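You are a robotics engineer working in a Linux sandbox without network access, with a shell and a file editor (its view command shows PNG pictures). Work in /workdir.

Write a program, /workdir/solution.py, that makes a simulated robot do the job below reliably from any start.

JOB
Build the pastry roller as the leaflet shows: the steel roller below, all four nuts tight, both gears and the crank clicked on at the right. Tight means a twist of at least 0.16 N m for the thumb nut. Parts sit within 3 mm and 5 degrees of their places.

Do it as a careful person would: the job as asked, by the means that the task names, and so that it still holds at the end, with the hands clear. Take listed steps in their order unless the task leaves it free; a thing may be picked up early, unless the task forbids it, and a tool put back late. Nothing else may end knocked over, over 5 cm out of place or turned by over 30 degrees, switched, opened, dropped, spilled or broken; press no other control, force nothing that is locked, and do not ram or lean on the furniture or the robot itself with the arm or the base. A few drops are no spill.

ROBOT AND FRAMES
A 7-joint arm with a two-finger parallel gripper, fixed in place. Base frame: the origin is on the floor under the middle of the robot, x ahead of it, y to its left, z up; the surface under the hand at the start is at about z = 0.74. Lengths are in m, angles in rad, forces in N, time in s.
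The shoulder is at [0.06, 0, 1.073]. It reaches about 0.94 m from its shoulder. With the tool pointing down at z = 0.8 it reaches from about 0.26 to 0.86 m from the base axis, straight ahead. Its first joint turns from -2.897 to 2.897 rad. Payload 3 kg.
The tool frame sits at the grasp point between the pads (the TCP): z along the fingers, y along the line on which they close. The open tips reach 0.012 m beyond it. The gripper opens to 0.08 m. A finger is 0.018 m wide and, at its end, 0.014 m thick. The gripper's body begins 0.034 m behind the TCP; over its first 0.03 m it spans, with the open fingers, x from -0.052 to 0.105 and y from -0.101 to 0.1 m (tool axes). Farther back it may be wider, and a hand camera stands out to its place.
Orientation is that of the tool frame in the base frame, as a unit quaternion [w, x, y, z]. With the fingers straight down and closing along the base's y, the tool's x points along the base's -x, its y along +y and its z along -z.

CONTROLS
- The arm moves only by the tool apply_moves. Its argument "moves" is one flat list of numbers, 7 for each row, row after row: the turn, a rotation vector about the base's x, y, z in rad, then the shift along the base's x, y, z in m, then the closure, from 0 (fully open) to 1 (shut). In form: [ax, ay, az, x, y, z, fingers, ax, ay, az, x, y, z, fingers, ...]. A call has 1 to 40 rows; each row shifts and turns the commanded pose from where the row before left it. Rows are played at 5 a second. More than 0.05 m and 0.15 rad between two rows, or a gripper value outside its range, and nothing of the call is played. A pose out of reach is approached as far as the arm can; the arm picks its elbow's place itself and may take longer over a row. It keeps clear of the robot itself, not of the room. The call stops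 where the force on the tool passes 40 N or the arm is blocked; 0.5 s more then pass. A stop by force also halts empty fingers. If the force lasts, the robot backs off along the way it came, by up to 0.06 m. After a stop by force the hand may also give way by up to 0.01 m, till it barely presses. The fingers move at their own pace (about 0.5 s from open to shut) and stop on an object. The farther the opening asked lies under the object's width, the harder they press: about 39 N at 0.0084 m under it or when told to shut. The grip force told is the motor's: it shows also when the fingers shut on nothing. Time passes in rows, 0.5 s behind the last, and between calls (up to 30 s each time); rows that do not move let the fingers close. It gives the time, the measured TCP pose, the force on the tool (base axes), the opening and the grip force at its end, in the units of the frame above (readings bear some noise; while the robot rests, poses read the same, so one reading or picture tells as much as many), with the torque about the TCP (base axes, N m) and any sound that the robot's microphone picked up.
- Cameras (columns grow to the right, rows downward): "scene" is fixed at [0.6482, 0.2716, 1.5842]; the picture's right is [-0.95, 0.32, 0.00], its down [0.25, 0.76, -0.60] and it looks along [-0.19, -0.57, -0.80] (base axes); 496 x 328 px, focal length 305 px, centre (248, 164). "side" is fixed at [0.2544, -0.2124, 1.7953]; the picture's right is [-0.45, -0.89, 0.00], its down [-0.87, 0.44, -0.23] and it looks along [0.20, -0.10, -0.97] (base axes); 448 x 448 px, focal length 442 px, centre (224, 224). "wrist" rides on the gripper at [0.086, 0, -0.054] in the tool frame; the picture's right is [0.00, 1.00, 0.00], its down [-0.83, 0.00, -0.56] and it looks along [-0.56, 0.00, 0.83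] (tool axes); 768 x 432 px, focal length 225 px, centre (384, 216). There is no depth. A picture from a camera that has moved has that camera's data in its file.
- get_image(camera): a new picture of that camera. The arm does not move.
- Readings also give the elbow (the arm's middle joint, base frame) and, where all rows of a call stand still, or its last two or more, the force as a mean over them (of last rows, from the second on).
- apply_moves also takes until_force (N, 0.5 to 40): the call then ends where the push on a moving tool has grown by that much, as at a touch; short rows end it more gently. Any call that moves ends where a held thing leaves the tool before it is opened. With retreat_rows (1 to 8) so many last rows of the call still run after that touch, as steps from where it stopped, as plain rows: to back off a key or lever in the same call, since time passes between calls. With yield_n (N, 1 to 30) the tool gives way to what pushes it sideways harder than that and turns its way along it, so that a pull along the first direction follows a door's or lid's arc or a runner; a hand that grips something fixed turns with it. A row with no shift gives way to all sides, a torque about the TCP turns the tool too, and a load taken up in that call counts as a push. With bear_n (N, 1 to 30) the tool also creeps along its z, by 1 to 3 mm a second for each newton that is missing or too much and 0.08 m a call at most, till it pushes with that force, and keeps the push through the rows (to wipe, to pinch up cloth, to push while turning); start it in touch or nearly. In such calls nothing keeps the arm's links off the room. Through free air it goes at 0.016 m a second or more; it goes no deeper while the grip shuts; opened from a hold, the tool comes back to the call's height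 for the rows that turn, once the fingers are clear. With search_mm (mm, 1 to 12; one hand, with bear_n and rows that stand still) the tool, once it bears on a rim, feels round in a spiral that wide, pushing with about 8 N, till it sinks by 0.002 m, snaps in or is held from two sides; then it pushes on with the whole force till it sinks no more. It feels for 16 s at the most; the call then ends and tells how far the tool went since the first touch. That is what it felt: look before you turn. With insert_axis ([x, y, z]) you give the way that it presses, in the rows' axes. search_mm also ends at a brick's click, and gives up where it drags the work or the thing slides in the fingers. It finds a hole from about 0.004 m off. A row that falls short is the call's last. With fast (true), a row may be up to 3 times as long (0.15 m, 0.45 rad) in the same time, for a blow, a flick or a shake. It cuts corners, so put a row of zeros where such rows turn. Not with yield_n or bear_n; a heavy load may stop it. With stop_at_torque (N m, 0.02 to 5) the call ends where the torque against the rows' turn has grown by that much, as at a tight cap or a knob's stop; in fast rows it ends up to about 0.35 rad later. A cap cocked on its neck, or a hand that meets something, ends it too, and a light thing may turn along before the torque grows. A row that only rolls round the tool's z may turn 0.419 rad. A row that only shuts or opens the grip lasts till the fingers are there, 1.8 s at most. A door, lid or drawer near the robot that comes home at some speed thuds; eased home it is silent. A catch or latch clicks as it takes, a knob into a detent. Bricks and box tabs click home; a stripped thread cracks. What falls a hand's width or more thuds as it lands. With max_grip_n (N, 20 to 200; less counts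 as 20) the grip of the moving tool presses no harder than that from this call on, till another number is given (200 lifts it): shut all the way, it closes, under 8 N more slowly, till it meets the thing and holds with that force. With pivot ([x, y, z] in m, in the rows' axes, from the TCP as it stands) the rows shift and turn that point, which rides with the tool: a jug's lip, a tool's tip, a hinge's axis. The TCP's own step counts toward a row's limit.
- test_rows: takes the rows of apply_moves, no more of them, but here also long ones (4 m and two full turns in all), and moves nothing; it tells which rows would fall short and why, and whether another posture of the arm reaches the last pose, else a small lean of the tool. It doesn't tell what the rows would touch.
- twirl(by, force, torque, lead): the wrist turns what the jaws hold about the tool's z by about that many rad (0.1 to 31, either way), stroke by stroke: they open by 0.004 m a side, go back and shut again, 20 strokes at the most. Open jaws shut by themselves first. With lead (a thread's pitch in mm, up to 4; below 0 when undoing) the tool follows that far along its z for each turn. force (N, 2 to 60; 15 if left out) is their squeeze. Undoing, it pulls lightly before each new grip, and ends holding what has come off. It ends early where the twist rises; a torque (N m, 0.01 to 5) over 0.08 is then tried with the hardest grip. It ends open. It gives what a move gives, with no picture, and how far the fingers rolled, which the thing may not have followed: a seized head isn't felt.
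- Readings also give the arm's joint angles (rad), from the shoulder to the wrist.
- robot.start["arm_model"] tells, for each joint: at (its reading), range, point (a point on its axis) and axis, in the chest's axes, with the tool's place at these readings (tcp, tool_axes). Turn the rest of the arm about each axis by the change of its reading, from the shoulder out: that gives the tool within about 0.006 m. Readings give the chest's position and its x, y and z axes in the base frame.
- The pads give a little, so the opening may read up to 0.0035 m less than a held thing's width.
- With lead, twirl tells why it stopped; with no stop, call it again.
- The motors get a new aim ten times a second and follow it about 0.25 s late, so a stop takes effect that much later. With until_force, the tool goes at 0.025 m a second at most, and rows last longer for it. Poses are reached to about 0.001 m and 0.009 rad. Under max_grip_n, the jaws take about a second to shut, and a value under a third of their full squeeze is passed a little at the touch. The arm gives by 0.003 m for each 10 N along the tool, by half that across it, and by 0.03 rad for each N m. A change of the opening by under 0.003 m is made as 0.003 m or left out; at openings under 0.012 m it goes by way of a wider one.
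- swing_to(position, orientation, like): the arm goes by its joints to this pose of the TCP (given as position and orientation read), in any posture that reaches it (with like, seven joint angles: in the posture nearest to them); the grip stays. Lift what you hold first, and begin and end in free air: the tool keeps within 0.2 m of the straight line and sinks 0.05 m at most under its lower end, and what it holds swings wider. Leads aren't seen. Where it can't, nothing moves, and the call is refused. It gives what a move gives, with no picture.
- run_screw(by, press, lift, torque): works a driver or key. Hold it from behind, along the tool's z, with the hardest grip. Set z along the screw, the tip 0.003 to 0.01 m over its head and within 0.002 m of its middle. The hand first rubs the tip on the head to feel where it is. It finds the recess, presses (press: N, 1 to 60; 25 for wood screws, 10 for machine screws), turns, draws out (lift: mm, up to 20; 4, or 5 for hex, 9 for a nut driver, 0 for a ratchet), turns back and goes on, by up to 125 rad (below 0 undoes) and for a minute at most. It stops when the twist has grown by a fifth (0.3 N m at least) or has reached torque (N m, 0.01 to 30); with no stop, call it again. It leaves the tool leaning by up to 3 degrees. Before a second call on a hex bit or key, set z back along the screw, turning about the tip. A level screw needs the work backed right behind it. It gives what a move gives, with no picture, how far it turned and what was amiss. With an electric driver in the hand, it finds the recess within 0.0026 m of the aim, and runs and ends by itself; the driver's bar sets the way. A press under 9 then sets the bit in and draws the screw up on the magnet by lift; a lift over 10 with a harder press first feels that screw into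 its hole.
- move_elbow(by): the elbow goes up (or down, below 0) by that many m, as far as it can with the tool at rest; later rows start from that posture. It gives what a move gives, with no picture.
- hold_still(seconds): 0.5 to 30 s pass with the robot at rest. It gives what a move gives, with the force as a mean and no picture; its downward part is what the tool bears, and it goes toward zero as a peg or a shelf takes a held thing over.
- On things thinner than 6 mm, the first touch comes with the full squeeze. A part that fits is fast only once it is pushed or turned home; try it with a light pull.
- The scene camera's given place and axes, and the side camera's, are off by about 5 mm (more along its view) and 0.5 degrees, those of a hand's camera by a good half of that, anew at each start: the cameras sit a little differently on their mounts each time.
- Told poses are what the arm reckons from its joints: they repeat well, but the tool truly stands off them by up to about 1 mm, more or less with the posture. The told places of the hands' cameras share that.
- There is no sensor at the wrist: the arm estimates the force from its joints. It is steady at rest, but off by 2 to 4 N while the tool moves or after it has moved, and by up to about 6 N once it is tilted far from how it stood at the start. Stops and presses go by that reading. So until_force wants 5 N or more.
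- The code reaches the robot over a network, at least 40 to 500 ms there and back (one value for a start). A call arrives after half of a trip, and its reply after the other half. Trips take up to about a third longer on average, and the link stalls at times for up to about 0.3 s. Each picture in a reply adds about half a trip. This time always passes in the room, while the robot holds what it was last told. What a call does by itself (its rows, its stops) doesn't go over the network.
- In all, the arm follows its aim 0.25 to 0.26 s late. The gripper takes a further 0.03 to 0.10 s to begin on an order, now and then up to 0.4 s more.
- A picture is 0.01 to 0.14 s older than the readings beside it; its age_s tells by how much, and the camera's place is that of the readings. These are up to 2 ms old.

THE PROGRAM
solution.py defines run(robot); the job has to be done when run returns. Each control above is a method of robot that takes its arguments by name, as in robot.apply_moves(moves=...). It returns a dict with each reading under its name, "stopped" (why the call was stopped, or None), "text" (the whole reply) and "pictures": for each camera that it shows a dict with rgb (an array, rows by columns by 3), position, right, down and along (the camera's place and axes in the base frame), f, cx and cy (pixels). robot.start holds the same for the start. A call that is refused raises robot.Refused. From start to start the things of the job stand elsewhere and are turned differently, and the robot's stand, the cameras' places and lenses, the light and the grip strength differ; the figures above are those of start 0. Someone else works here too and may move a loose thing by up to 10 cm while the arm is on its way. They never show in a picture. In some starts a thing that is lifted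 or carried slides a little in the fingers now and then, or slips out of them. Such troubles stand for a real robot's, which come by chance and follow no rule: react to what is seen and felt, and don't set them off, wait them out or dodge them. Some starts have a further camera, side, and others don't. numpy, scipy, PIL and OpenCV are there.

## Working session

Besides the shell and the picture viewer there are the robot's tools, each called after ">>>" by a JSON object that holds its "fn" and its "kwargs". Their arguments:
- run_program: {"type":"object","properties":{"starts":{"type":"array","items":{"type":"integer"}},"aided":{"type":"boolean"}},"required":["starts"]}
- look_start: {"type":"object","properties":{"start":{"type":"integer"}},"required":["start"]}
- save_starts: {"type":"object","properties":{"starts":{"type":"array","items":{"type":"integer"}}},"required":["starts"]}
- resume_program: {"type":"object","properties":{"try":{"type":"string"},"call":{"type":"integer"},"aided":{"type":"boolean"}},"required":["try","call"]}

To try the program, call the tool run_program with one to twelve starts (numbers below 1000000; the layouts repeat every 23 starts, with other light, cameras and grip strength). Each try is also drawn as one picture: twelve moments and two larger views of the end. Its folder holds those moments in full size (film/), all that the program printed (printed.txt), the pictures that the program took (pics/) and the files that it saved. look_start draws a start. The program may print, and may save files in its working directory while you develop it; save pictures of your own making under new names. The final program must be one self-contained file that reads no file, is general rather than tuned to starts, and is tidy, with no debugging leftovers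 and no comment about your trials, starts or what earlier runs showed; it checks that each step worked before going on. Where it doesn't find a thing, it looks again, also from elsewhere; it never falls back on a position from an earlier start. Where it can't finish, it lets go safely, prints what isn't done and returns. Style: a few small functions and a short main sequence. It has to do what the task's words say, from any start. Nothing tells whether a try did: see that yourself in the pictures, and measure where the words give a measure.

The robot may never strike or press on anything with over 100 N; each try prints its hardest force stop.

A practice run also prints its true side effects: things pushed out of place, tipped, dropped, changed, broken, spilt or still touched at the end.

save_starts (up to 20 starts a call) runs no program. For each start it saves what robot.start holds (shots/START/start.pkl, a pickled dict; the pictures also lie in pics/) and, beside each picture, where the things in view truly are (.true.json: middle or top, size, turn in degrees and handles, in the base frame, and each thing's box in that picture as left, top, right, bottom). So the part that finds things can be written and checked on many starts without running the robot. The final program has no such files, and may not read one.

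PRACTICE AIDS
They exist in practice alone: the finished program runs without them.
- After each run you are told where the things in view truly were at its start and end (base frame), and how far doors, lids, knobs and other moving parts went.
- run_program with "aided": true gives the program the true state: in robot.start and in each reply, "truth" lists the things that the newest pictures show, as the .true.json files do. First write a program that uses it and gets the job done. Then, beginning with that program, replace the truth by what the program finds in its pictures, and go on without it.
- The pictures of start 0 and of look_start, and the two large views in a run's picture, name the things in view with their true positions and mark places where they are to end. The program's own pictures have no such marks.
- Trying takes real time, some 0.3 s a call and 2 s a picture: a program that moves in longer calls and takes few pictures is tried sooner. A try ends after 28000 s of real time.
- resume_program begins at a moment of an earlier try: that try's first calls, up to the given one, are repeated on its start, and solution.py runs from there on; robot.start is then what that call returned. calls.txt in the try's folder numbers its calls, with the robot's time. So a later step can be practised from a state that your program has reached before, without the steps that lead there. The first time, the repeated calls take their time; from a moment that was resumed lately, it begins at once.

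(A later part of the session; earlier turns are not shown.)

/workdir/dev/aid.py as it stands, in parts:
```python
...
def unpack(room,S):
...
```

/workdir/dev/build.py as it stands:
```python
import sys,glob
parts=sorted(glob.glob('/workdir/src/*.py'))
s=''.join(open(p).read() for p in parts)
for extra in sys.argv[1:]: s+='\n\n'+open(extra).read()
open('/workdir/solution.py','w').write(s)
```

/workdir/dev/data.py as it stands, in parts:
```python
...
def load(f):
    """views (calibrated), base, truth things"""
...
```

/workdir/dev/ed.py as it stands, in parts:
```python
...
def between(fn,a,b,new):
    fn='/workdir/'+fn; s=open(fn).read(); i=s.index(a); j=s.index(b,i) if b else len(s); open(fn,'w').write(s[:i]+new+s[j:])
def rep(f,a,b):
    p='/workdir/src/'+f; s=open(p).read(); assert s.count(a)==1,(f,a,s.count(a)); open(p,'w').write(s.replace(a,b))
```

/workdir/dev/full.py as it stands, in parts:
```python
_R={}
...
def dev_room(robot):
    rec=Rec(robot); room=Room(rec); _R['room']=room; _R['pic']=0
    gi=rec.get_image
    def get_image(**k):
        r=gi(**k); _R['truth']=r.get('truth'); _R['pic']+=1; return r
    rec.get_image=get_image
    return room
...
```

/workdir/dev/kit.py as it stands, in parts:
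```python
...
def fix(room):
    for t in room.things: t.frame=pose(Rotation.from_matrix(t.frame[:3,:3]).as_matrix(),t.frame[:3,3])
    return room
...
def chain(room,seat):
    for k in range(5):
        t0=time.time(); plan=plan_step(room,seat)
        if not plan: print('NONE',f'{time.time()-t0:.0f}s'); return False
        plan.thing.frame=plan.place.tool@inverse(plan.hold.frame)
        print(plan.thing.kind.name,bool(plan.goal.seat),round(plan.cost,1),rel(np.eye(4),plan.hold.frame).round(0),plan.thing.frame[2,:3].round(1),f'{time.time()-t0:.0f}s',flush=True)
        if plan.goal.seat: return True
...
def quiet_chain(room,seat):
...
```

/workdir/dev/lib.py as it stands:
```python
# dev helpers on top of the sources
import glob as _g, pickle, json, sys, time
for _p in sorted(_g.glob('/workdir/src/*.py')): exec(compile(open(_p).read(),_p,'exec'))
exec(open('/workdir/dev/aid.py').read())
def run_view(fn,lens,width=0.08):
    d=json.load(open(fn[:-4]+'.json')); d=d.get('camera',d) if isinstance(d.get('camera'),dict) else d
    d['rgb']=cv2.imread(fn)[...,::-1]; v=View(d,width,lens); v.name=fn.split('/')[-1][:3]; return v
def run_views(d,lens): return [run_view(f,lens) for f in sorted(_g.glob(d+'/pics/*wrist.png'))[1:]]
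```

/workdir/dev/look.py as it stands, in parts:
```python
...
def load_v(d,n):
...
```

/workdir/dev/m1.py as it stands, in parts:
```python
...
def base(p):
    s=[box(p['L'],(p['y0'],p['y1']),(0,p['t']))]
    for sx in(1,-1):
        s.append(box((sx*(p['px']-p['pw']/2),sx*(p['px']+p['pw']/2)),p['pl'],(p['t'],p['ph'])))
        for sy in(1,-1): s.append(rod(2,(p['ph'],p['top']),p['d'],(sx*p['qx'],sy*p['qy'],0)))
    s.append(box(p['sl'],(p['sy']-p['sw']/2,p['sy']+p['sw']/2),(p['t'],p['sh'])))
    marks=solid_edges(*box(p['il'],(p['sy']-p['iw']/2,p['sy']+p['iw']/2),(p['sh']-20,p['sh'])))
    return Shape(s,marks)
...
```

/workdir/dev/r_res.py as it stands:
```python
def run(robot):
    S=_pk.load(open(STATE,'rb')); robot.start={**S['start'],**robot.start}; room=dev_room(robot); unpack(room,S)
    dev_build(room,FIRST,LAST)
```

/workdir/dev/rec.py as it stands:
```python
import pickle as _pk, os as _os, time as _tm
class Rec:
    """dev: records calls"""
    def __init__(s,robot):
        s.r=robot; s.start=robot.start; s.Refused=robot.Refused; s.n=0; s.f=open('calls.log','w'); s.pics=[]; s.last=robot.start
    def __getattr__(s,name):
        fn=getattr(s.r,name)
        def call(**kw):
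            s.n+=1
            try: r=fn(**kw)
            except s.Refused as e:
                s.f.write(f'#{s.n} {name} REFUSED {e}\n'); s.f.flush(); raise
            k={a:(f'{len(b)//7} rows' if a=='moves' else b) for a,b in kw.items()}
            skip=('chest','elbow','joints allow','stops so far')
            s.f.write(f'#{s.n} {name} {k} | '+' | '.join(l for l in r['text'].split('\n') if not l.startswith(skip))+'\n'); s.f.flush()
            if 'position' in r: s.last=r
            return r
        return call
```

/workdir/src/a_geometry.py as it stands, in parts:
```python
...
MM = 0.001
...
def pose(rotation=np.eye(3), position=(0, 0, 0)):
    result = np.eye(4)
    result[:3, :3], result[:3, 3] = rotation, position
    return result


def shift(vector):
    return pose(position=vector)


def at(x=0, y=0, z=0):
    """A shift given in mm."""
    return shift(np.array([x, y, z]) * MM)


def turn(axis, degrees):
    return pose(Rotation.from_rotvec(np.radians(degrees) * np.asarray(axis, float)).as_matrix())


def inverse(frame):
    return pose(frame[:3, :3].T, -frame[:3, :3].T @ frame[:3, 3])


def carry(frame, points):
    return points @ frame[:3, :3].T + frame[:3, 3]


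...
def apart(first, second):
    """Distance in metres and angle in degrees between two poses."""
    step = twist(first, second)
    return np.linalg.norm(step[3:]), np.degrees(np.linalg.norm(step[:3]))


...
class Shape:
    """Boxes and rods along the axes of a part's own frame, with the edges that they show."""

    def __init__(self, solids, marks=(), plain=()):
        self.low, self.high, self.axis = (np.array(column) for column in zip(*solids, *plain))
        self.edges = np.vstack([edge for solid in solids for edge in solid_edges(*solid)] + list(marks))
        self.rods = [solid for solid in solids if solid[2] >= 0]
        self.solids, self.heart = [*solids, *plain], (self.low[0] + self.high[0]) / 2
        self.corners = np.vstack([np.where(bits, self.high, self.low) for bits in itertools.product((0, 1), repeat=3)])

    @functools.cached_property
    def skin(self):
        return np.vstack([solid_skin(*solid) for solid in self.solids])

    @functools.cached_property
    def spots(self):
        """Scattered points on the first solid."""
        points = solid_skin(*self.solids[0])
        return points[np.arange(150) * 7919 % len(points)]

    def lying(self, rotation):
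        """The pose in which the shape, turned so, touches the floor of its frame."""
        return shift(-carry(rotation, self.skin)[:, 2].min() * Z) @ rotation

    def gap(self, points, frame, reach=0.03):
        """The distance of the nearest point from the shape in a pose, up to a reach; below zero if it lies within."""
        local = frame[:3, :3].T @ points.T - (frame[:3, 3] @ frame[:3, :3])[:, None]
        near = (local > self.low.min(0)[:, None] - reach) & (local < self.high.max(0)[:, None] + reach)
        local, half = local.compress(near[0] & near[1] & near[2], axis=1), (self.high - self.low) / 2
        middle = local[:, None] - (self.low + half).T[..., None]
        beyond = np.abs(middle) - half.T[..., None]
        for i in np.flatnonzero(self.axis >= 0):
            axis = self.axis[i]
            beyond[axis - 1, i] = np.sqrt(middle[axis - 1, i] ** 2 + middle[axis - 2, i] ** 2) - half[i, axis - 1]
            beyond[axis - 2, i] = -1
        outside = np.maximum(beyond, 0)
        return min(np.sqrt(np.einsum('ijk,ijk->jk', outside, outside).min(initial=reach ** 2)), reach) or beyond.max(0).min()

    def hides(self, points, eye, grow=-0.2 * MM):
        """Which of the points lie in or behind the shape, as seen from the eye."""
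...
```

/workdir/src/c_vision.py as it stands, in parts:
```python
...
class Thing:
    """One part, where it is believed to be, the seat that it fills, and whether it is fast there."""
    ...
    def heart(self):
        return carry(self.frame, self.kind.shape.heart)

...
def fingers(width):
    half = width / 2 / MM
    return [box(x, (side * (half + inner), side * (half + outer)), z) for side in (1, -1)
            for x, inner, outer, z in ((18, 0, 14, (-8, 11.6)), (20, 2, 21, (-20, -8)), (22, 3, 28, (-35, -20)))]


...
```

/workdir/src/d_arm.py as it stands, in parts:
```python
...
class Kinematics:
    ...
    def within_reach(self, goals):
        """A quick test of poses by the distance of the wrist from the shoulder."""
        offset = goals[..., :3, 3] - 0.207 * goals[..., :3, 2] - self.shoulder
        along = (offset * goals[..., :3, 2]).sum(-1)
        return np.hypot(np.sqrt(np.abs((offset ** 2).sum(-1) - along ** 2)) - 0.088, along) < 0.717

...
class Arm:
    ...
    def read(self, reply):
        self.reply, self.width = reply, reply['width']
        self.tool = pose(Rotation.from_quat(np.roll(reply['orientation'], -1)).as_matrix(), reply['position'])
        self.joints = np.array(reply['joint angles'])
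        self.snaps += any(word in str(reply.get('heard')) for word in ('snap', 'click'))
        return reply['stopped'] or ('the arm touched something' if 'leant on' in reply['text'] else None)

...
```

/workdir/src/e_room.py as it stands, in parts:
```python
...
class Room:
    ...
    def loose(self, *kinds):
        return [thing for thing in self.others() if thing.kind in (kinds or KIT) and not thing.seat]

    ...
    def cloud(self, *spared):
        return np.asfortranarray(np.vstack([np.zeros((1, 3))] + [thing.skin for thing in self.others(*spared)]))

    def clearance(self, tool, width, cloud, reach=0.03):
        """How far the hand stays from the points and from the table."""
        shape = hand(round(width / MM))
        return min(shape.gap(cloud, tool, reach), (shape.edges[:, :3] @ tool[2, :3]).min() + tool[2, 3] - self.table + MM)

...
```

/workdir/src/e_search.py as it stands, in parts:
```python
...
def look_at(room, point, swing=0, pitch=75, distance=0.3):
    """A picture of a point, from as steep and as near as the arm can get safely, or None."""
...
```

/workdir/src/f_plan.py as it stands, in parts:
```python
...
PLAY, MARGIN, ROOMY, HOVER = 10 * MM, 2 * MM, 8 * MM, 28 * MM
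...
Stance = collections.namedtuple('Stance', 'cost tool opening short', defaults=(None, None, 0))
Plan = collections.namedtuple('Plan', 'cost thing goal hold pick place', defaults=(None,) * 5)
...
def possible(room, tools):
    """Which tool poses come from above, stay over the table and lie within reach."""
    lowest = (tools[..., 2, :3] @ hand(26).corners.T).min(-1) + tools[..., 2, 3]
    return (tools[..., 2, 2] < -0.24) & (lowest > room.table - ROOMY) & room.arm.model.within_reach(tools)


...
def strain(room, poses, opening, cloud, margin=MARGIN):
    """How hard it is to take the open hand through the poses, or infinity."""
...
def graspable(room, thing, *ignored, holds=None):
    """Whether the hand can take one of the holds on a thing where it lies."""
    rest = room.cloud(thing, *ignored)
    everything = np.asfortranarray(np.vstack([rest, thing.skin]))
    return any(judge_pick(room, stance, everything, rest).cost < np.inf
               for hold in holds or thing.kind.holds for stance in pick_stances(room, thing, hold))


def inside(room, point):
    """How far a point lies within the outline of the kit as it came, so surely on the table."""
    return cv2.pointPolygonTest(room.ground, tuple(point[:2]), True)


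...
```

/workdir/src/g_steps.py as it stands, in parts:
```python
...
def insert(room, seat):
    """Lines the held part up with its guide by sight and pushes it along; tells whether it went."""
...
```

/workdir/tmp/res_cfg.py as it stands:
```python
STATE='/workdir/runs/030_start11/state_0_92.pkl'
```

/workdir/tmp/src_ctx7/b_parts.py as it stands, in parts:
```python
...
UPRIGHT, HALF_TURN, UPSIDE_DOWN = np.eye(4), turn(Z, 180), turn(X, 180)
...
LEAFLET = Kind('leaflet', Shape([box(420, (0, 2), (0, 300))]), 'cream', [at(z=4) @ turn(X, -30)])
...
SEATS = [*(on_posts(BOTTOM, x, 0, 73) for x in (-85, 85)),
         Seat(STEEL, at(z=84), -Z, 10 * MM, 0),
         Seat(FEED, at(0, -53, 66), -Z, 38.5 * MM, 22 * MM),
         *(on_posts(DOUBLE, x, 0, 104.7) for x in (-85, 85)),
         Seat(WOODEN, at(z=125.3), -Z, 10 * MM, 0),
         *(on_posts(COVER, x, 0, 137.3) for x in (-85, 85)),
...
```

View /workdir/tmp/a.png

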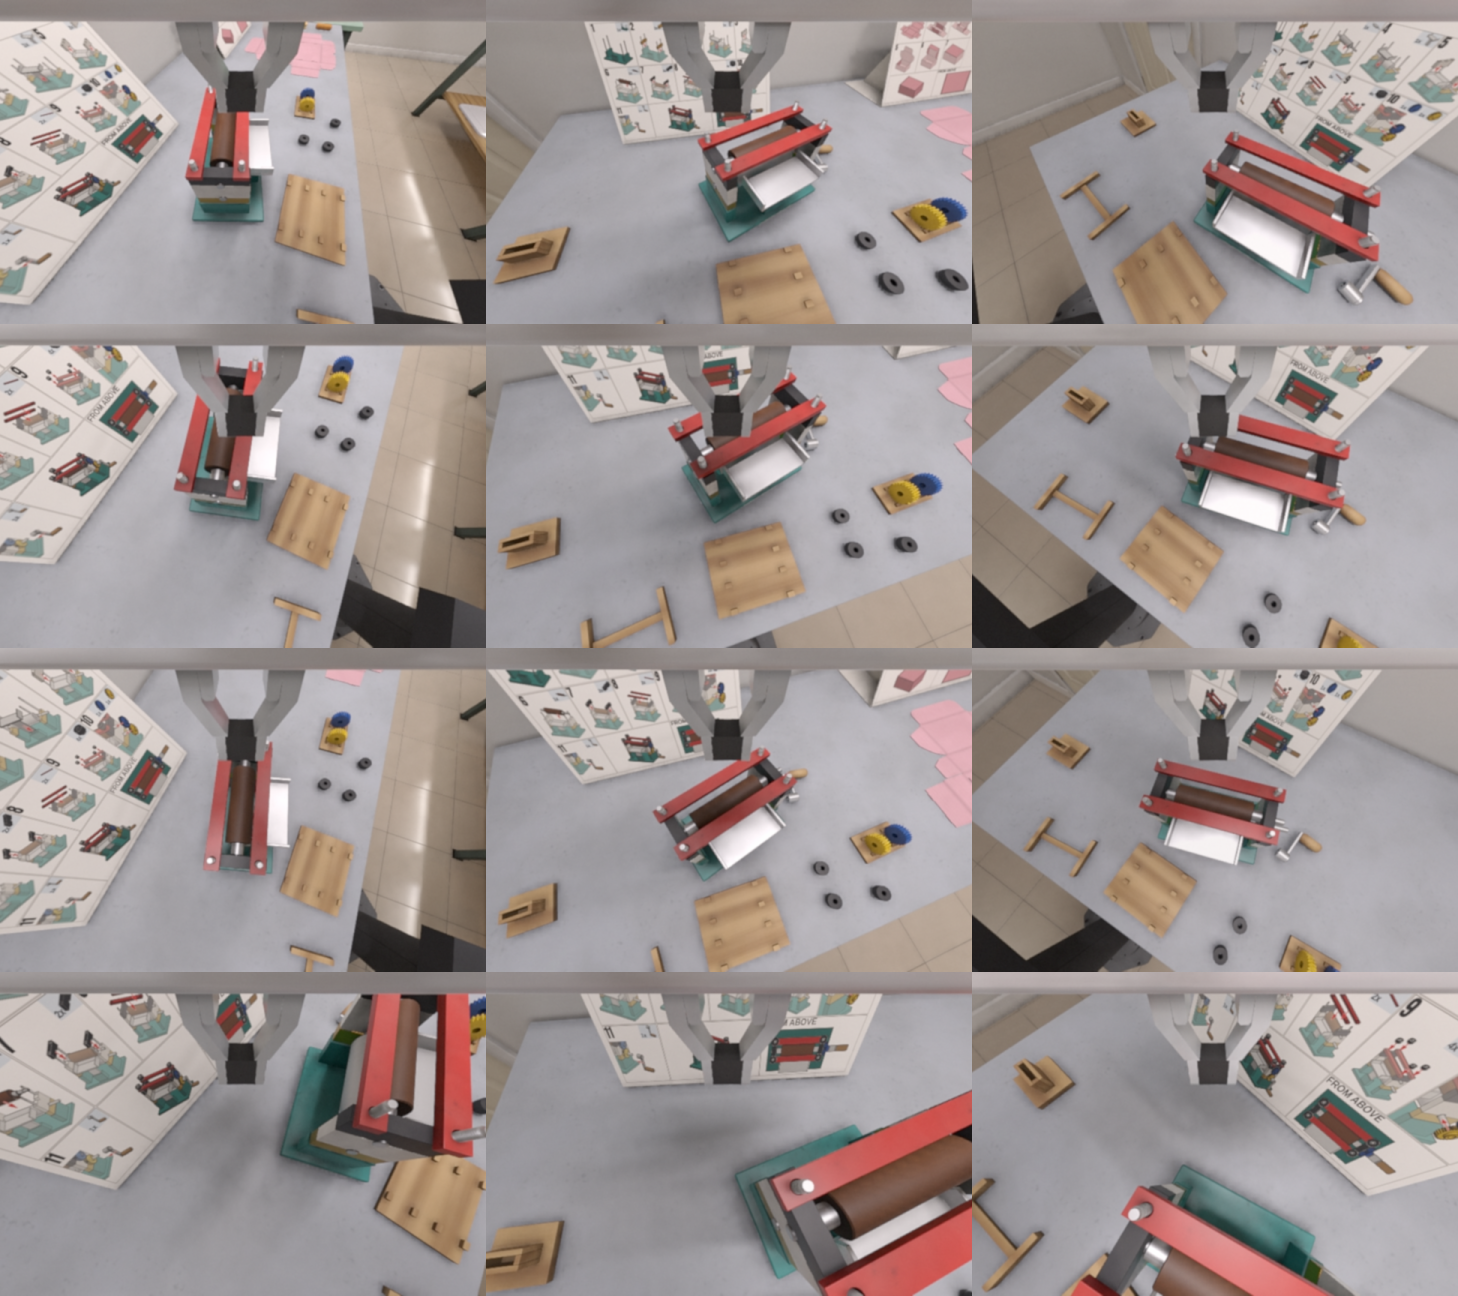

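```bash
cd /workdir; cat dev/res.sh; cat dev/mk.sh; cat dev/r_all.py; sed -n 1,80p dev/rehearse.py | cut -c1-220
```

```text
# sh dev/res.sh RUN SEAT [LAST] [extra.py]: builds a solution that resumes at a seat; prints the call number
f=$(ls /workdir/runs/$1/state_$2_*.pkl); echo "STATE='$f'; FIRST=$2; LAST=${3:-99}" > /workdir/tmp/res_cfg.py
sh /workdir/dev/mk.sh dev/full.py tmp/res_cfg.py dev/r_res.py $4; echo $f
cd /workdir && python3 dev/build.py dev/rec.py dev/aid.py "$@" && python3 -m py_compile solution.py
def run(robot):
    room=dev_room(robot); survey(room); note('missing',[k.name for k in KIT if room.lacks(k)]); dev_build(room)
exec(open('/workdir/dev/lib.py').read())
class Fake:
    def __init__(s,st): s.start=st
def truth_room(s):
    st=pickle.load(open(f'/workdir/shots/{s}/start.pkl','rb')); room=Room(Fake(st)); T={}
    for f in _g.glob(f'/workdir/shots/{s}/pics/*.true.json'):
        for t in json.load(open(f))['things']: T[(t['name'],tuple(t['centre']))]=t
    return room
def rehearse(room,name):
    out=[]; t0=time.time()
    for seat in SEATS:
        if not room.loose(seat.kind): out.append(f'{seat.kind.name[:5]}:MISSING'); continue
        for k in range(5):
            plan=plan_step(room,seat)
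            if not plan: out.append(f'{seat.kind.name[:5]}:NONE'); th=room.loose(seat.kind)[0]; th.frame=goal_at(room,seat).frames[0]; th.seat=seat; room.merge(th); break
            plan.thing.frame=shift(0*Z)@plan.place.tool@inverse(plan.hold.frame)
            if plan.goal.seat:
                plan.thing.seat=seat; room.merge(plan.thing); out.append(f'{plan.cost:.1f}'); break
            out.append(f'[{plan.thing.kind.name[:5]} {plan.cost:.1f}]')
    print(name,' '.join(out),f'{time.time()-t0:.0f}s',flush=True)
def load_room(fn):
    S=pickle.load(open(fn,'rb')); room=Room(Fake(S['start'])); unpack(room,S); return room
if __name__=='__main__':
    for fn in sys.argv[1:]: rehearse(load_room(fn),fn.split('/')[1][4:])
```

```bash
cd /workdir; cat dev/r_res.py; cat > tmp/peek.py <<'E'
def run(robot):
    room=dev_room(robot); unpack(room,_pk.load(open(STATE,'rb'))); room.held=None
    for t in room.things: t.frame=pose(Rotation.from_matrix(t.frame[:3,:3]).as_matrix(),t.frame[:3,3])
    seen=set()
    def tell(T):
        for t in T or []:
            if 'nut' in t['name']: seen.add(tuple((carry(inverse(room.base.frame),np.array(t['centre']))*1000).round()))
    for cam in ('scene','side'):
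        try: tell(robot.get_image(camera=cam).get('truth'))
        except Exception as e: print(e)
    for sw,p in ((-60,30),(0,25),(60,30),(-100,40),(100,40),(0,85)):
        v=look_at(room,room.base.heart+0.03*Z,sw,p,0.25); tell(_R.get('truth'))
    print(seen)
E
echo "STATE='/workdir/runs/036_start6/state_11_1131.pkl'" > tmp/res_cfg.py; sh dev/mk.sh dev/full.py tmp/res_cfg.py tmp/peek.py
```

```text
def run(robot):
    S=_pk.load(open(STATE,'rb')); robot.start={**S['start'],**robot.start}; room=dev_room(robot); unpack(room,S)
    dev_build(room,FIRST,LAST)
```

>>> {"fn": "resume_program", "kwargs": {"try": "036_start6", "call": 1143, "aided": true}}

```text
start 6: the program ran to its end; ended at 1888 s after 26 calls; force stops 0; side effects: none; picture: runs/037_start6/film.png
truly, at the start (base frame, m): roller base middle [0.628, -0.2, 0.826], turned -74.0 degrees; bottom bearing middle [0.798, 0.172, 0.751], turned -21.0 degrees; bottom bearing middle [0.617, 0.033, 0.751], turned -85.0 degrees; double bearing middle [0.592, 0.108, 0.761], turned -13.0 degrees; double bearing middle [0.715, 0.131, 0.761], turned 87.0 degrees; bearing cover middle [0.633, -0.026, 0.752], turned 65.0 degrees; bearing cover middle [0.52, 0.038, 0.752], turned 19.0 degrees; steel roller middle [0.408, -0.179, 0.768], turned 178.0 degrees; wooden roller middle [0.48, -0.17, 0.768], turned 178.0 degrees; feed table middle [0.473, 0.231, 0.792], turned 156.0 degrees; cross bar middle [0.386, 0.053, 0.756], turned -84.0 degrees; cross bar middle [0.438, 0.058, 0.756], turned -84.0 degrees; yellow gear middle [0.484, -0.476, 0.768], turned -178.0 degrees; blue gear middle [0.487, -0.528, 0.768], turned -178.0 degrees; thumb nut middle [0.417, -0.341, 0.748], turned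 61.0 degrees; thumb nut middle [0.398, -0.438, 0.748], turned 94.0 degrees
truly, at the end (base frame, m): roller base middle [0.628, -0.2, 0.826], turned -74.0 degrees; bottom bearing middle [0.608, -0.117, 0.813], turned -74.0 degrees; bottom bearing middle [0.654, -0.281, 0.813], turned -74.0 degrees; double bearing middle [0.654, -0.281, 0.845], turned -74.0 degrees; double bearing middle [0.608, -0.117, 0.845], turned 106.0 degrees; bearing cover middle [0.654, -0.281, 0.877], turned 106.0 degrees; bearing cover middle [0.608, -0.117, 0.877], turned -74.0 degrees; steel roller middle [0.637, -0.219, 0.824], turned -164.0 degrees; wooden roller middle [0.633, -0.208, 0.865], turned -164.0 degrees; feed table middle [0.579, -0.214, 0.806], turned 106.0 degrees; cross bar middle [0.602, -0.208, 0.893], turned 105.0 degrees; cross bar middle [0.66, -0.191, 0.893], turned -74.0 degrees; yellow gear middle [0.484, -0.476, 0.768], turned -178.0 degrees; blue gear middle [0.487, -0.528, 0.768], turned -178.0 degrees; thumb nut middle [0.417, -0.341, 0.748], turned 61.0 degrees; thumb nut middle [0.398, -0.438, 0.748], turned 94.0 degrees
{(np.float64(166.0), np.float64(-290.0), np.float64(8.0)), (np.float64(78.0), np.float64(-245.0), np.float64(7.0))}
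```

```bash
cd /workdir; ls runs/037_start6/pics | grep png | tail -12; python3 - <<'E'
import glob,cv2,numpy as np
fs=sorted(glob.glob('/workdir/runs/037_start6/pics/*wrist.png'),key=lambda f:int(f.split('/')[-1].split('_')[0]))[-6:]
ims=[cv2.imread(f)[::-1,::-1][40:,130:638] for f in fs]
cv2.imwrite('/workdir/tmp/a.png',np.vstack([np.hstack(ims[:3]),np.hstack(ims[3:])]))
E
```

```text
1205_scene.png
1206_side.png
1211_wrist.png
1216_wrist.png
1221_wrist.png
1225_wrist.png
1230_wrist.pngTraceback (most recent call last):
  File "<stdin>", line 4, in <module>
    return _nx.concatenate(arrs, 0, dtype=dtype, casting=casting)
           ~~~~~~~~~~~~~~~^^^^^^^^^^^^^^^^^^^^^^^^^^^^^^^^^^^^^^^
ValueError: all the input array dimensions except for the concatenation axis must match exactly, but along dimension 1, the array at index 0 has size 1524 and the array at index 1 has size 1016
```

View /workdir/tmp/a.png

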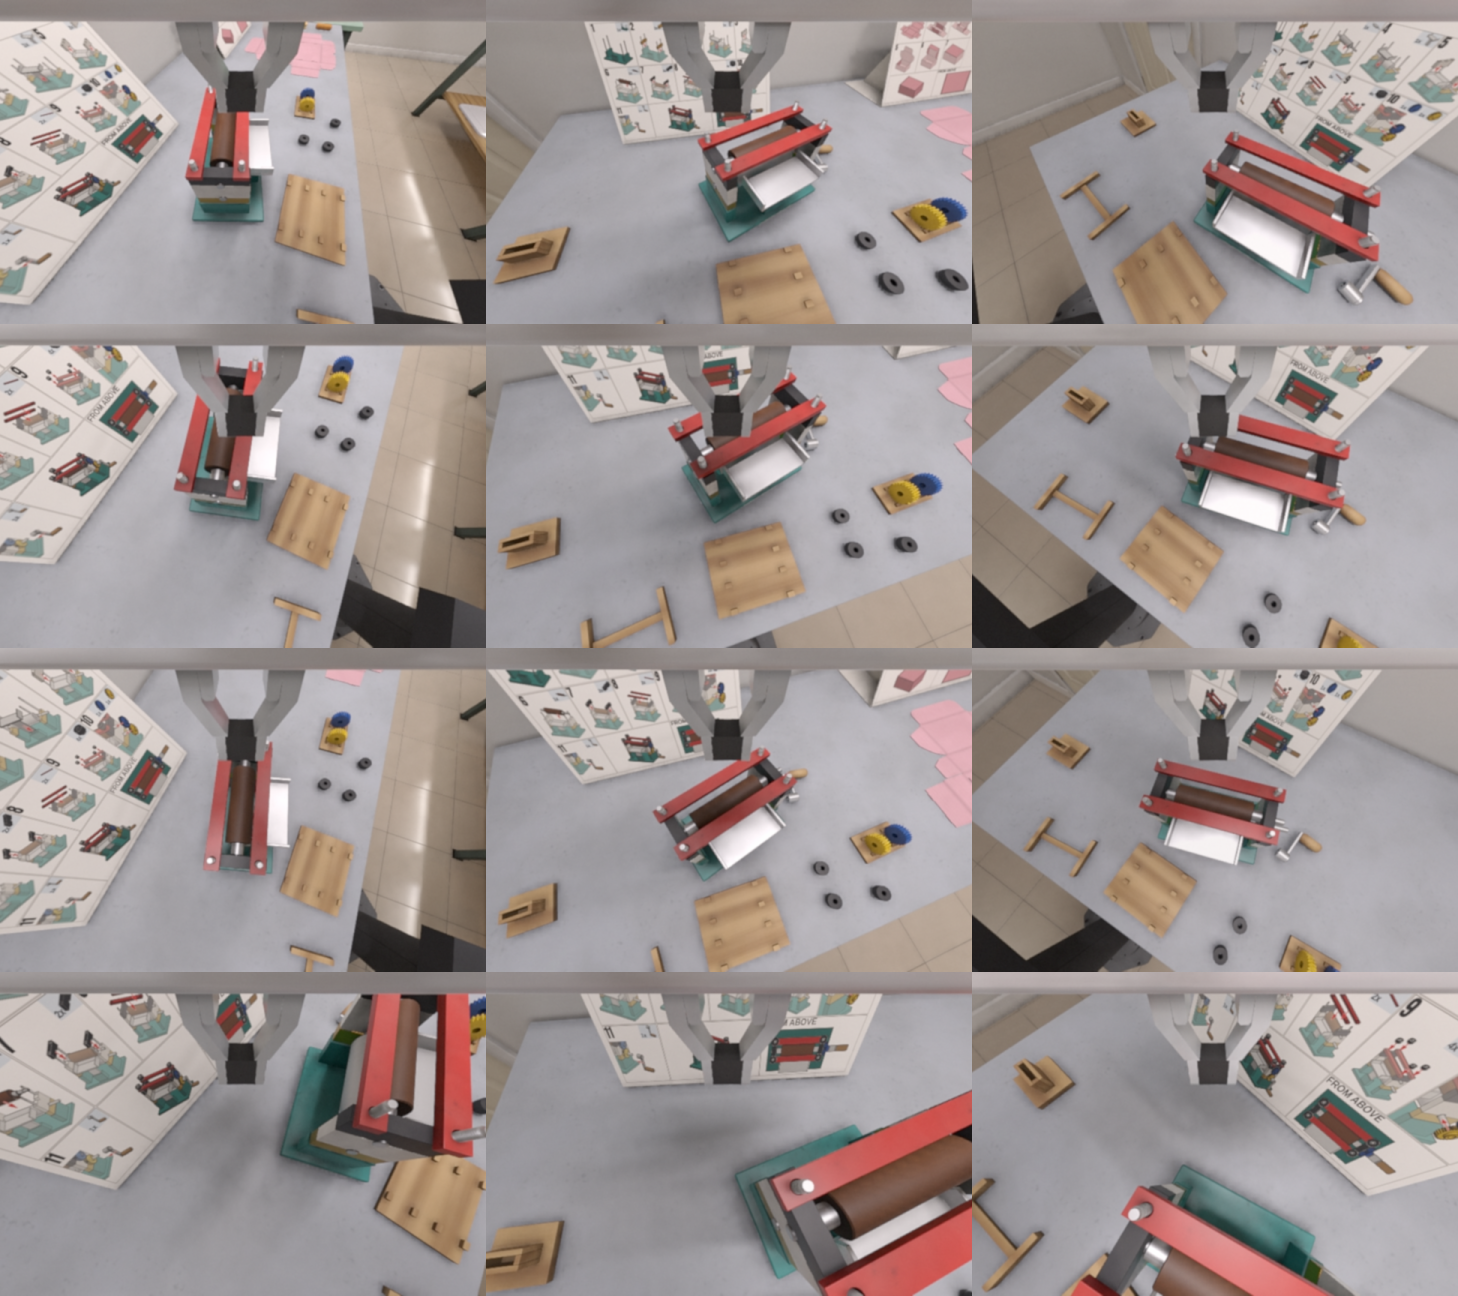

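```bash
cd /workdir; python3 - <<'E'
import glob,cv2,numpy as np
fs=sorted(glob.glob('/workdir/runs/037_start6/pics/*wrist.png'),key=lambda f:int(f.split('/')[-1].split('_')[0]))[-5:]
ims=[cv2.imread(f)[::-1,::-1][40:,130:638] for f in fs]
ims.append(cv2.resize(cv2.imread('/workdir/runs/037_start6/pics/1205_scene.png'),ims[0].shape[1::-1]))
cv2.imwrite('/workdir/tmp/a.png',np.vstack([np.hstack(ims[:3]),np.hstack(ims[3:])]))
E
```

```text
(no output)
```

View /workdir/tmp/a.png

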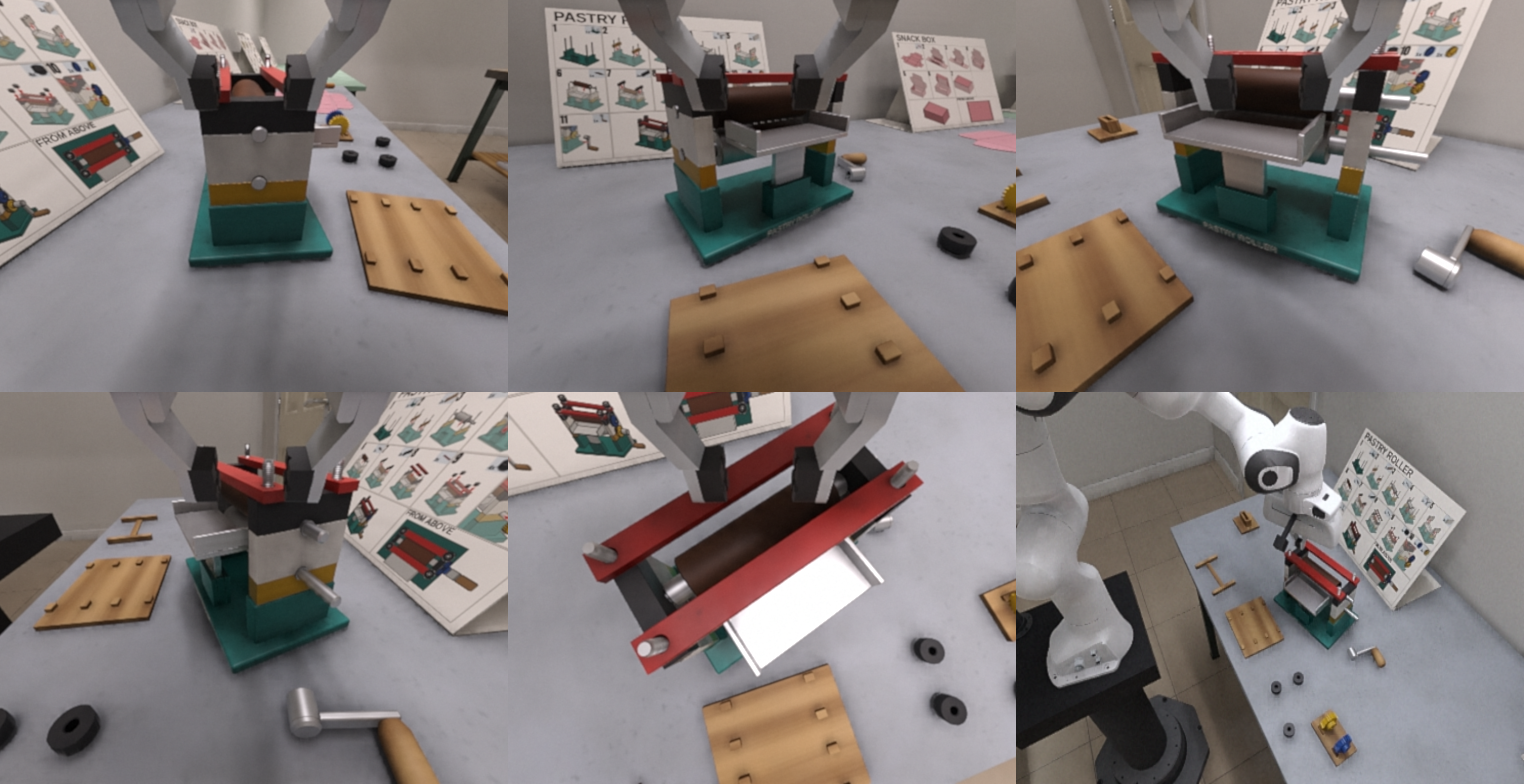

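```bash
cd /workdir; cat > tmp/t61.py <<'E'
exec(open('/workdir/dev/kit.py').read())
room,v,ex=load_v('/workdir/runs/036_start5',34); fix(room)
th=ex[0]; room.things.append(th)
everything,rest=room.cloud(),room.cloud(th)
B=inverse(room.base.frame)
print(carry(B,th.heart), [carry(B,t.frame[:3,3]) for t in room.things if t.kind is LEAFLET])
rng=np.random.default_rng(0); t0=time.time(); out=[]
for sgn in (-1,1):
  way=sgn*room.base.frame[:3,0]; side=np.cross(Z,way); skin=th.skin; mid=skin.mean(0)
  rear=((skin-mid)@way).min(); best=[]
  for i in range(40000):
    R=pose(Rotation.from_rotvec(np.r_[rng.normal(size=2)*0.3,0]).as_matrix())@turn(Z,rng.uniform(0,360))@turn(Y,180)
    low=carry(R,Shape(fingers(0)[::3]).corners) if i==0 or True else None
    p=mid+side*rng.uniform(-0.018,0.018); p[2]=rng.uniform(0.744,0.758)
    tool=shift(p-low[:,2].min()*Z+(rear-0.004-(low@way).max())*way)@R
    if not room.arm.model.within_reach(tool): continue
    g=room.clearance(tool,0,rest,ROOMY)
    if g>0.001:
        L=0
        while L<0.2 and room.clearance(shift((L+0.01)*way)@tool,0,rest,ROOMY)>0.001: L+=0.01
        best.append((L,g,tool))
    if time.time()-t0>(100 if sgn<0 else 200): break
  best.sort(key=lambda b:-b[0]); print(sgn,i,len(best))
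  for L,g,tool in best[:5]: print(round(L,2),round(g*1000,1),(B@tool)[:3,2].round(2),(B@tool)[:3,0].round(2),(B@tool)[:3,3].round(3),strain(room,[tool,at(z=25)@tool,at(z=50)@tool],0,everything,0.001))
E
OMP_NUM_THREADS=1 timeout 500 python3 tmp/t61.py
```

```text
[-0.04  0.08  0.01] [array([-0.16,  0.16,  0.  ])]
-1 39999 557
0.11 1.1 [ 0.48 -0.05 -0.88] [0.38 0.91 0.16] [0.02 0.1  0.04] inf
0.11 4.8 [-0.04 -0.36 -0.93] [ 0.38 -0.87  0.32] [0.02 0.09 0.03] 0.439291527178329
0.11 5.5 [-0.05 -0.27 -0.96] [ 0.37 -0.9   0.24] [0.02 0.1  0.03] 0.22165274083464762
0.1 7.4 [ 0.2  -0.33 -0.92] [ 0.39 -0.83  0.39] [0.02 0.1  0.03] 0.5247787995236005
0.1 8.0 [-0.24 -0.44 -0.87] [ 0.12 -0.9   0.42] [0.02 0.08 0.04] 0.781175352799969
1 39999 1930
0.06 5.3 [ 0.44  0.02 -0.9 ] [-0.55  0.79 -0.25] [-0.11  0.1   0.03] 0.637253613040235
0.06 4.3 [ 0.03  0.04 -1.  ] [-0.39  0.92  0.02] [-0.11  0.1   0.03] 0.6945133325754027
0.06 4.0 [ 0.24 -0.06 -0.97] [-0.57  0.8  -0.19] [-0.11  0.1   0.03] 0.957597263450017
0.06 3.7 [ 0.4   0.04 -0.91] [-0.55  0.81 -0.2 ] [-0.11  0.1   0.03] 0.6726943140566616
0.06 2.5 [ 0.23 -0.18 -0.96] [-0.59 -0.8   0.  ] [-0.11  0.1   0.03] 0.7109571092665804
```

```bash
cd /workdir; cp -r src tmp/src_ctx8; cat dev/ed.py; cat dev/lib.py | head -20; ls dev tmp/*.py | tr '\n' ' '; grep -l quiet_chain tmp/*.py dev/*.py
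```

```text
def sub(fn,a,b,cnt=1):
    fn='/workdir/'+fn; s=open(fn).read(); assert a in s,(fn,a); open(fn,'w').write(s.replace(a,b) if cnt==0 else s.replace(a,b,cnt))
def between(fn,a,b,new):
    fn='/workdir/'+fn; s=open(fn).read(); i=s.index(a); j=s.index(b,i) if b else len(s); open(fn,'w').write(s[:i]+new+s[j:])
def rep(f,a,b):
    p='/workdir/src/'+f; s=open(p).read(); assert s.count(a)==1,(f,a,s.count(a)); open(p,'w').write(s.replace(a,b))
# dev helpers on top of the sources
import glob as _g, pickle, json, sys, time
for _p in sorted(_g.glob('/workdir/src/*.py')): exec(compile(open(_p).read(),_p,'exec'))
exec(open('/workdir/dev/aid.py').read())
def run_view(fn,lens,width=0.08):
    d=json.load(open(fn[:-4]+'.json')); d=d.get('camera',d) if isinstance(d.get('camera'),dict) else d
    d['rgb']=cv2.imread(fn)[...,::-1]; v=View(d,width,lens); v.name=fn.split('/')[-1][:3]; return v
def run_views(d,lens): return [run_view(f,lens) for f in sorted(_g.glob(d+'/pics/*wrist.png'))[1:]]
tmp/ba.py tmp/ba2.py tmp/drop_cfg.py tmp/e1.py tmp/e10.py tmp/e2.py tmp/e3.py tmp/e4.py tmp/e5.py tmp/e6.py tmp/e7.py tmp/e8.py tmp/e9.py tmp/explib.py tmp/m.py tmp/m2.py tmp/meas.py tmp/mont.py tmp/peek.py tmp/res_cfg.py tmp/sheet.py tmp/t1.py tmp/t10.py tmp/t11.py tmp/t12.py tmp/t13.py tmp/t14.py tmp/t15.py tmp/t16.py tmp/t2.py tmp/t3.py tmp/t4.py tmp/t40.py tmp/t41.py tmp/t42.py tmp/t43.py tmp/t44.py tmp/t45.py tmp/t46.py tmp/t47.py tmp/t48.py tmp/t49.py tmp/t5.py tmp/t50.py tmp/t51.py tmp/t52.py tmp/t53.py tmp/t54.py tmp/t55.py tmp/t56.py tmp/t57.py tmp/t58.py tmp/t6.py tmp/t60.py tmp/t61.py tmp/t7.py tmp/t8.py tmp/t9.py tmp/tri.py tmp/u1.py tmp/u2.py tmp/u3.py tmp/u4.py tmp/u5.py tmp/x.py  dev: aid.py build.py cmp.py data.py ed.py full.py kit.py lg.sh lib.py look.py m1.py m2.py m3.py m4.py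 meas.py mk.sh r_all.py r_drag.py r_drop.py r_res.py rec.py rehearse.py res.sh sheet.py t_survey.py t_survey2.py top.py truthroom.py x1.py x2.py x3.py x4.py x5.py x6.py x7.py x8.py x_common.py x_res.py tmp/t46.py
tmp/t49.py
tmp/t56.py
tmp/t58.py
dev/kit.py
```

```bash
cd /workdir; cat tmp/t49.py; echo ----; cat tmp/t46.py; cat > tmp/e20.py <<'E'
exec(open('/workdir/dev/ed.py').read())
between('src/f_plan.py','# Tool poses in which the lowest edge','def goal_at','''# The ways in which the shut hand may stand when it pushes, the most upright first.
TIPS = np.array([turn(Z, bearing) @ turn(Y, lean) @ turn(Z, heading) @ UPSIDE_DOWN for lean in (0, 10, 20, 30, 45)
                 for bearing in range(0, 360, 45 if lean else 360) for heading in range(0, 360, 15)])


''')
between('src/f_plan.py','def pusher','def plan_foresight','''def pushers(room, thing, heading, everything):
    """The free poses of the shut hand, low behind a thing, from which it can push it towards a heading."""
    aim = shift(np.r_[thing.skin.mean(0)[:2], thing.skin[:, 2].min()]) @ turn(Z, heading)
    skin, corners = carry(inverse(aim), thing.skin), TIPS[:, :3, :3] @ Shape(fingers(0)[::3]).corners.T
    rear = skin[np.abs(skin[:, 1]) < 14 * MM, 0].min(initial=0)
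    tips = np.array([shift((rear - x.max(), 0, -z.min())) for x, _, z in corners]) @ TIPS
    tools = np.vstack([aim @ at(-behind, aside, up) @ tips for aside, up in ((0, 4), (10, 4), (-10, 4), (0, 11))
                       for behind in (5, 15)])
    return [tool for tool in tools[possible(room, tools)] if room.clearance(tool, 0, everything, ROOMY) > MARGIN]


def crowding(thing, cloud):
    """How much the points, the high ones most, hem a thing in."""
    return np.exp(-np.linalg.norm((cloud - thing.heart)[:, :2], axis=1) / 0.04) @ np.clip(cloud[:, 2] - thing.heart[2], 0, 0.1)


def plan_shove(room, thing):
    """A short push that slides a thing to a place where it can be gripped, or else to a roomier one, or None."""
    kind, everything, rest = thing.kind, room.cloud(), room.cloud(thing)
    least, slides = min(thing.gap(rest), 0) - MM, []
    for heading in range(0, 360, 15):
        for length in np.arange(1, 23) * 0.012:
            step = shift(length * turn(Z, heading)[:3, 0])
            ghost = Thing(kind, step @ thing.frame)
            if ghost.gap(rest) < least:
                break
            if inside(room, ghost.heart) > -0.02 and crowding(ghost, rest) < 0.8 * crowding(thing, rest):
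                slides.append((crowding(ghost, rest) / crowding(thing, rest) + 3 * length, heading, step, ghost))
    behind = functools.cache(lambda heading: pushers(room, thing, heading, everything))
    for holds in (kind.holds, kind.spares, None):
        for _, heading, step, ghost in sorted(slides, key=score):
            steps = [shift(part * step[:3, 3]) for part in np.linspace(1, 0, int(np.linalg.norm(step[:3, 3]) / 0.012) + 2)]
            tool = next((tool for tool in behind(heading) if strain(room, [part @ tool for part in steps], 0, rest) < np.inf
                         and strain(room, [tool, at(z=25) @ tool, at(z=50) @ tool], 0, everything) < np.inf), None)
            if tool is not None and (not holds or graspable(room, ghost, thing, holds=holds)):
                return Plan(0, thing, pick=Stance(0, tool), place=Stance(0, step @ tool))
    return None


''')
E
python3 tmp/e20.py; cat > tmp/t62.py <<'E'
exec(open('/workdir/dev/kit.py').read())
for run,n,s in (('036_start0',29,2),('036_start5',34,4)):
    room,v,ex=load_v('/workdir/runs/'+run,n); fix(room); room.things.append(ex[0]); t0=time.time()
    for t in room.loose(SEATS[s].kind):
        if t is not ex[0]: room.things.remove(t)
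    print(quiet_chain(room,SEATS[s]),time.time()-t0,flush=True)
E
OMP_NUM_THREADS=1 timeout 560 python3 tmp/t62.py
```

```text
exec(open('/workdir/tmp/t48.py').read())
print({k.name:(len(k.holds),len(k.spares)) for k in KIT if k.holds})
for f in sorted(_g.glob('/workdir/tmp/fail_*.pkl')):
    room,th,seat=load_fail(f); t0=time.time(); print(f[18:],' '.join(quiet_chain(room,seat)),f'{time.time()-t0:.0f}s',flush=True)
----
exec(open('/workdir/dev/kit.py').read())
rng=np.random.default_rng(int(sys.argv[1])); runs=sys.argv[2].split(','); idx=[int(i) for i in sys.argv[3].split(',')]
for i in idx:
  for run in runs:
    seat=SEATS[i]; kind=seat.kind
    for li,lie in enumerate(kind.lies+[kind.leans[rng.integers(len(kind.leans))] for _ in range(int(sys.argv[4]))]):
        room=state(run,i); ths=room.loose(kind); th=ths[rng.integers(len(ths))]
        for o in ths:
            if o is not th: o.kind=Kind('other',kind.shape,kind.paint,kind.rests)
        o=th.heart; rest=room.cloud(th)
        for _ in range(500):
            f=rng.random(); p=room.on_table(o*(1-f)+room.base.heart*f)+rng.normal(0,0.04,3)*(1,1,0)
            th.frame=shift(p)@turn(Z,rng.random()*360)@lie
            if th.gap(rest)>MM and vacant(room,th): break
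        t0=time.time(); fr=th.frame; g=th.gap(rest); r=quiet_chain(room,seat)
        print(run,i,kind.name,li,f'gap {g*1000:.0f} r {np.linalg.norm(p[:2]-[0.06,0]):.2f}',' '.join(r),f'{time.time()-t0:.0f}s',flush=True)
        if r[-1] in('NONE','LOOP'): pickle.dump((run,i,fr,o),open(f'/workdir/tmp/fail_{run}_{i}_{li}_{sys.argv[1]}.pkl','wb'))
['drag192', 'stee1'] 9.854015588760376
['NONE'] 59.23087453842163
```

```bash
cd /workdir; cat > tmp/t63.py <<'E'
exec(open('/workdir/dev/kit.py').read())
room,v,ex=load_v('/workdir/runs/036_start5',34); fix(room); th=ex[0]; room.things.append(th)
everything,rest=room.cloud(),room.cloud(th); least=min(th.gap(rest),0)-MM
print(np.degrees(np.arctan2(*room.base.frame[1::-1,0])),least,inside(room,th.heart))
for heading in range(0,360,15):
    o=[]
    for L in (0.024,0.06,0.11,0.15):
        g=Thing(th.kind,shift(L*turn(Z,heading)[:3,0])@th.frame)
        if g.gap(rest)<least: break
        o.append(f'{crowding(g,rest)/crowding(th,rest):.2f}/{inside(room,g.heart):.2f}')
    if o: print(heading,o,len(pushers(room,th,heading,everything)))
E
OMP_NUM_THREADS=1 timeout 560 python3 tmp/t63.py
```

```text
-91.73984688709263 -0.0017013259628943988 0.08163659003028632
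0 ['0.67/0.06'] 0
15 ['0.68/0.06'] 0
30 ['0.71/0.06', '0.49/0.03'] 0
45 ['0.77/0.07', '0.51/0.04'] 0
60 ['0.84/0.07', '0.58/0.06', '0.36/0.04'] 0
75 ['0.94/0.08', '0.71/0.07', '0.37/0.07', '0.24/0.06'] 0
90 ['1.06/0.08', '0.94/0.09', '0.49/0.09', '0.25/0.10'] 34
270 ['0.91/0.08', '0.84/0.07', '0.81/0.06', '0.64/0.05'] 131
285 ['0.83/0.07', '0.66/0.06', '0.48/0.04', '0.32/0.01'] 31
300 ['0.76/0.07', '0.55/0.05'] 0
315 ['0.71/0.06', '0.49/0.03'] 0
330 ['0.68/0.06'] 0
345 ['0.67/0.06'] 0
```

```bash
cd /workdir; cat > tmp/e21.py <<'E'
exec(open('/workdir/dev/ed.py').read())
between('src/f_plan.py','# The ways in which the shut hand','def goal_at','\n')
between('src/f_plan.py','def pushers','def crowding','''@functools.cache
def tip_poses():
    """Assorted poses of the shut hand with its tips a little behind and above the origin, the plainest first."""
    corners, poses = Shape(fingers(0)[::3]).corners, []
    for heading, bearing, lean, aside, up, behind in np.random.default_rng(0).random((12000, 6)):
        tool = turn(Z, 360 * bearing) @ turn(Y, 45 * lean) @ turn(Z, 360 * heading) @ UPSIDE_DOWN
        tips = carry(tool, corners) / MM
        place = at(-tips[:, 0].max() - 4 - 10 * behind, 36 * aside - 18, 3 + 10 * up - tips[:, 2].min())
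        poses.append((lean + 3 * abs(aside - 0.5) + up, place @ tool))
    return np.array([tool for _, tool in sorted(poses, key=score)])


def pushers(room, thing, heading, everything):
    """The free poses of the shut hand from which it can push a thing towards a heading."""
    aim = shift(np.r_[thing.skin.mean(0)[:2], thing.skin[:, 2].min()]) @ turn(Z, heading)
    skin = carry(inverse(aim), thing.skin)
    tools = aim @ shift(skin[np.abs(skin[:, 1]) < 14 * MM, 0].min(initial=0) * X) @ tip_poses()
    free = (tool for tool in tools[possible(room, tools)] if room.clearance(tool, 0, everything, ROOMY) > MARGIN)
    return list(itertools.islice(free, 400))


''')
rep('f_plan.py','< 0.8 * crowding(thing, rest)','< 0.9 * crowding(thing, rest)')
E
python3 tmp/e21.py; OMP_NUM_THREADS=1 timeout 560 python3 tmp/t62.py
```

```text
['drag192', 'stee1'] 8.525581121444702
['drag36', 'drag24', 'drag36', 'doub7', 'doub3'] 330.3380172252655
```

```bash
cd /workdir; cat > tmp/e22.py <<'E'
exec(open('/workdir/dev/ed.py').read())
between('src/f_plan.py','def pushers','def plan_foresight','''def crowding(thing, cloud):
    """How much the points, the high ones most, hem a thing in."""
    offsets = cloud - thing.heart
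    return np.exp(-np.linalg.norm(offsets[:, :2], axis=1) / 0.04) @ np.clip(offsets[:, 2], 0, 0.1)


def shoves(room, thing, heading, everything, rest):
    """Ever longer pushes towards a heading that give a thing more room, as (cost, thing as it would lie, plan)."""
    aim = shift(np.r_[thing.skin.mean(0)[:2], thing.skin[:, 2].min()]) @ turn(Z, heading)
    skin, least, crowds = carry(inverse(aim), thing.skin), min(thing.gap(rest), 0) - MM, [crowding(thing, rest)]
    tools = aim @ shift(skin[np.abs(skin[:, 1]) < 14 * MM, 0].min(initial=0) * X) @ tip_poses()
    tools, steps = list(tools[possible(room, tools)][::-1]), [np.eye(4)]

    def serves(tool):
        return (room.clearance(tool, 0, everything, ROOMY) > MARGIN
                and strain(room, [step @ tool for step in steps], 0, rest) < np.inf
                and strain(room, [tool, at(z=25) @ tool, at(z=50) @ tool], 0, everything) < np.inf)

    for length in np.arange(1, 23) * 0.012:
        steps.insert(0, shift(length * aim[:3, 0]))
        ghost = Thing(thing.kind, steps[0] @ thing.frame)
        if ghost.gap(rest) < least:
            return
        if inside(room, ghost.heart) > -0.02 and crowding(ghost, rest) < 0.8 * crowds[-1]:
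            while tools and not serves(tools[-1]):
                tools.pop()
            crowds.append(crowding(ghost, rest))
            for tool in tools[-1:]:
                plan = Plan(0, thing, pick=Stance(0, tool), place=Stance(0, steps[0] @ tool))
                yield crowds[-1] / crowds[0] + 3 * length, ghost, plan


def plan_shove(room, thing):
    """A push that slides a thing to a place where it can be gripped, or else to a roomier one, or None."""
    everything, rest = room.cloud(), room.cloud(thing)
    options = sorted((entry for heading in range(0, 360, 15) for entry in shoves(room, thing, heading, everything, rest)),
                     key=score)
    useful = (plan for holds in (thing.kind.holds, thing.kind.spares) for _, ghost, plan in options[:40]
              if graspable(room, ghost, thing, holds=holds))
    return next(itertools.chain(useful, (plan for _, _, plan in options)), None)


''')
E
python3 tmp/e22.py; OMP_NUM_THREADS=1 timeout 560 python3 tmp/t62.py; ls tmp/fail_*; cat tmp/t48.py
```

```text
['drag192', 'stee1'] 9.435972213745117
['drag36', 'NONE'] 201.09982323646545
tmp/fail_030_start11_14_2_1.pkl
tmp/fail_030_start11_14_3_1.pkl
tmp/fail_030_start11_17_2_1.pkl
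tmp/fail_030_start11_2_1_1.pkl
tmp/fail_030_start11_6_0_1.pkl
tmp/fail_030_start11_8_1_1.pkl
tmp/fail_030_start1_14_2_1.pkl
tmp/fail_030_start1_17_0_1.pkl
tmp/fail_030_start1_1_0_1.pkl
tmp/fail_030_start1_6_0_1.pkl
exec(open('/workdir/dev/kit.py').read())
def load_fail(f):
    run,i,fr,o=pickle.load(open(f,'rb')); room=state(run,i); kind=SEATS[i].kind
    th=min(room.loose(kind),key=lambda t:np.linalg.norm(t.heart-o)); th.frame=fr
    for t in room.loose(kind):
        if t is not th: t.kind=Kind('other',kind.shape,kind.paint,kind.rests)
    return room,th,SEATS[i]
if len(sys.argv)>1 and sys.argv[1]=='show':
  ims=[]
  for f in sorted(_g.glob('/workdir/tmp/fail_*.pkl')):
    room,th,seat=load_fail(f); im=top(room,th,400); cv2.putText(im,f[18:-4],(5,390),0,0.6,(0,0,0),1); ims.append(im); print(f,graspable(room,th))
  save(ims,cols=4)
```

```bash
cd /workdir; cat > tmp/t64.py <<'E'
exec(open('/workdir/dev/kit.py').read())
room,v,ex=load_v('/workdir/runs/036_start5',34); fix(room); th=ex[0]; room.things.append(th)
everything,rest=room.cloud(),room.cloud(th)
for h in range(0,360,15):
    t0=time.time(); o=list(shoves(room,th,h,everything,rest))
    if time.time()-t0>0.3: print(h,[(round(1000*apart(g.frame,th.frame)[0]),round(c,2)) for c,g,p in o],round(time.time()-t0,1),flush=True)
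E
OMP_NUM_THREADS=1 timeout 560 python3 tmp/t64.py
```

```text
0 [] 7.2
15 [] 6.9
30 [] 7.1
45 [] 7.1
60 [] 6.4
75 [] 5.9
270 [] 4.0
285 [(36, np.float64(0.87))] 4.5
300 [] 5.1
315 [] 5.5
330 [] 6.0
345 [] 6.3
```

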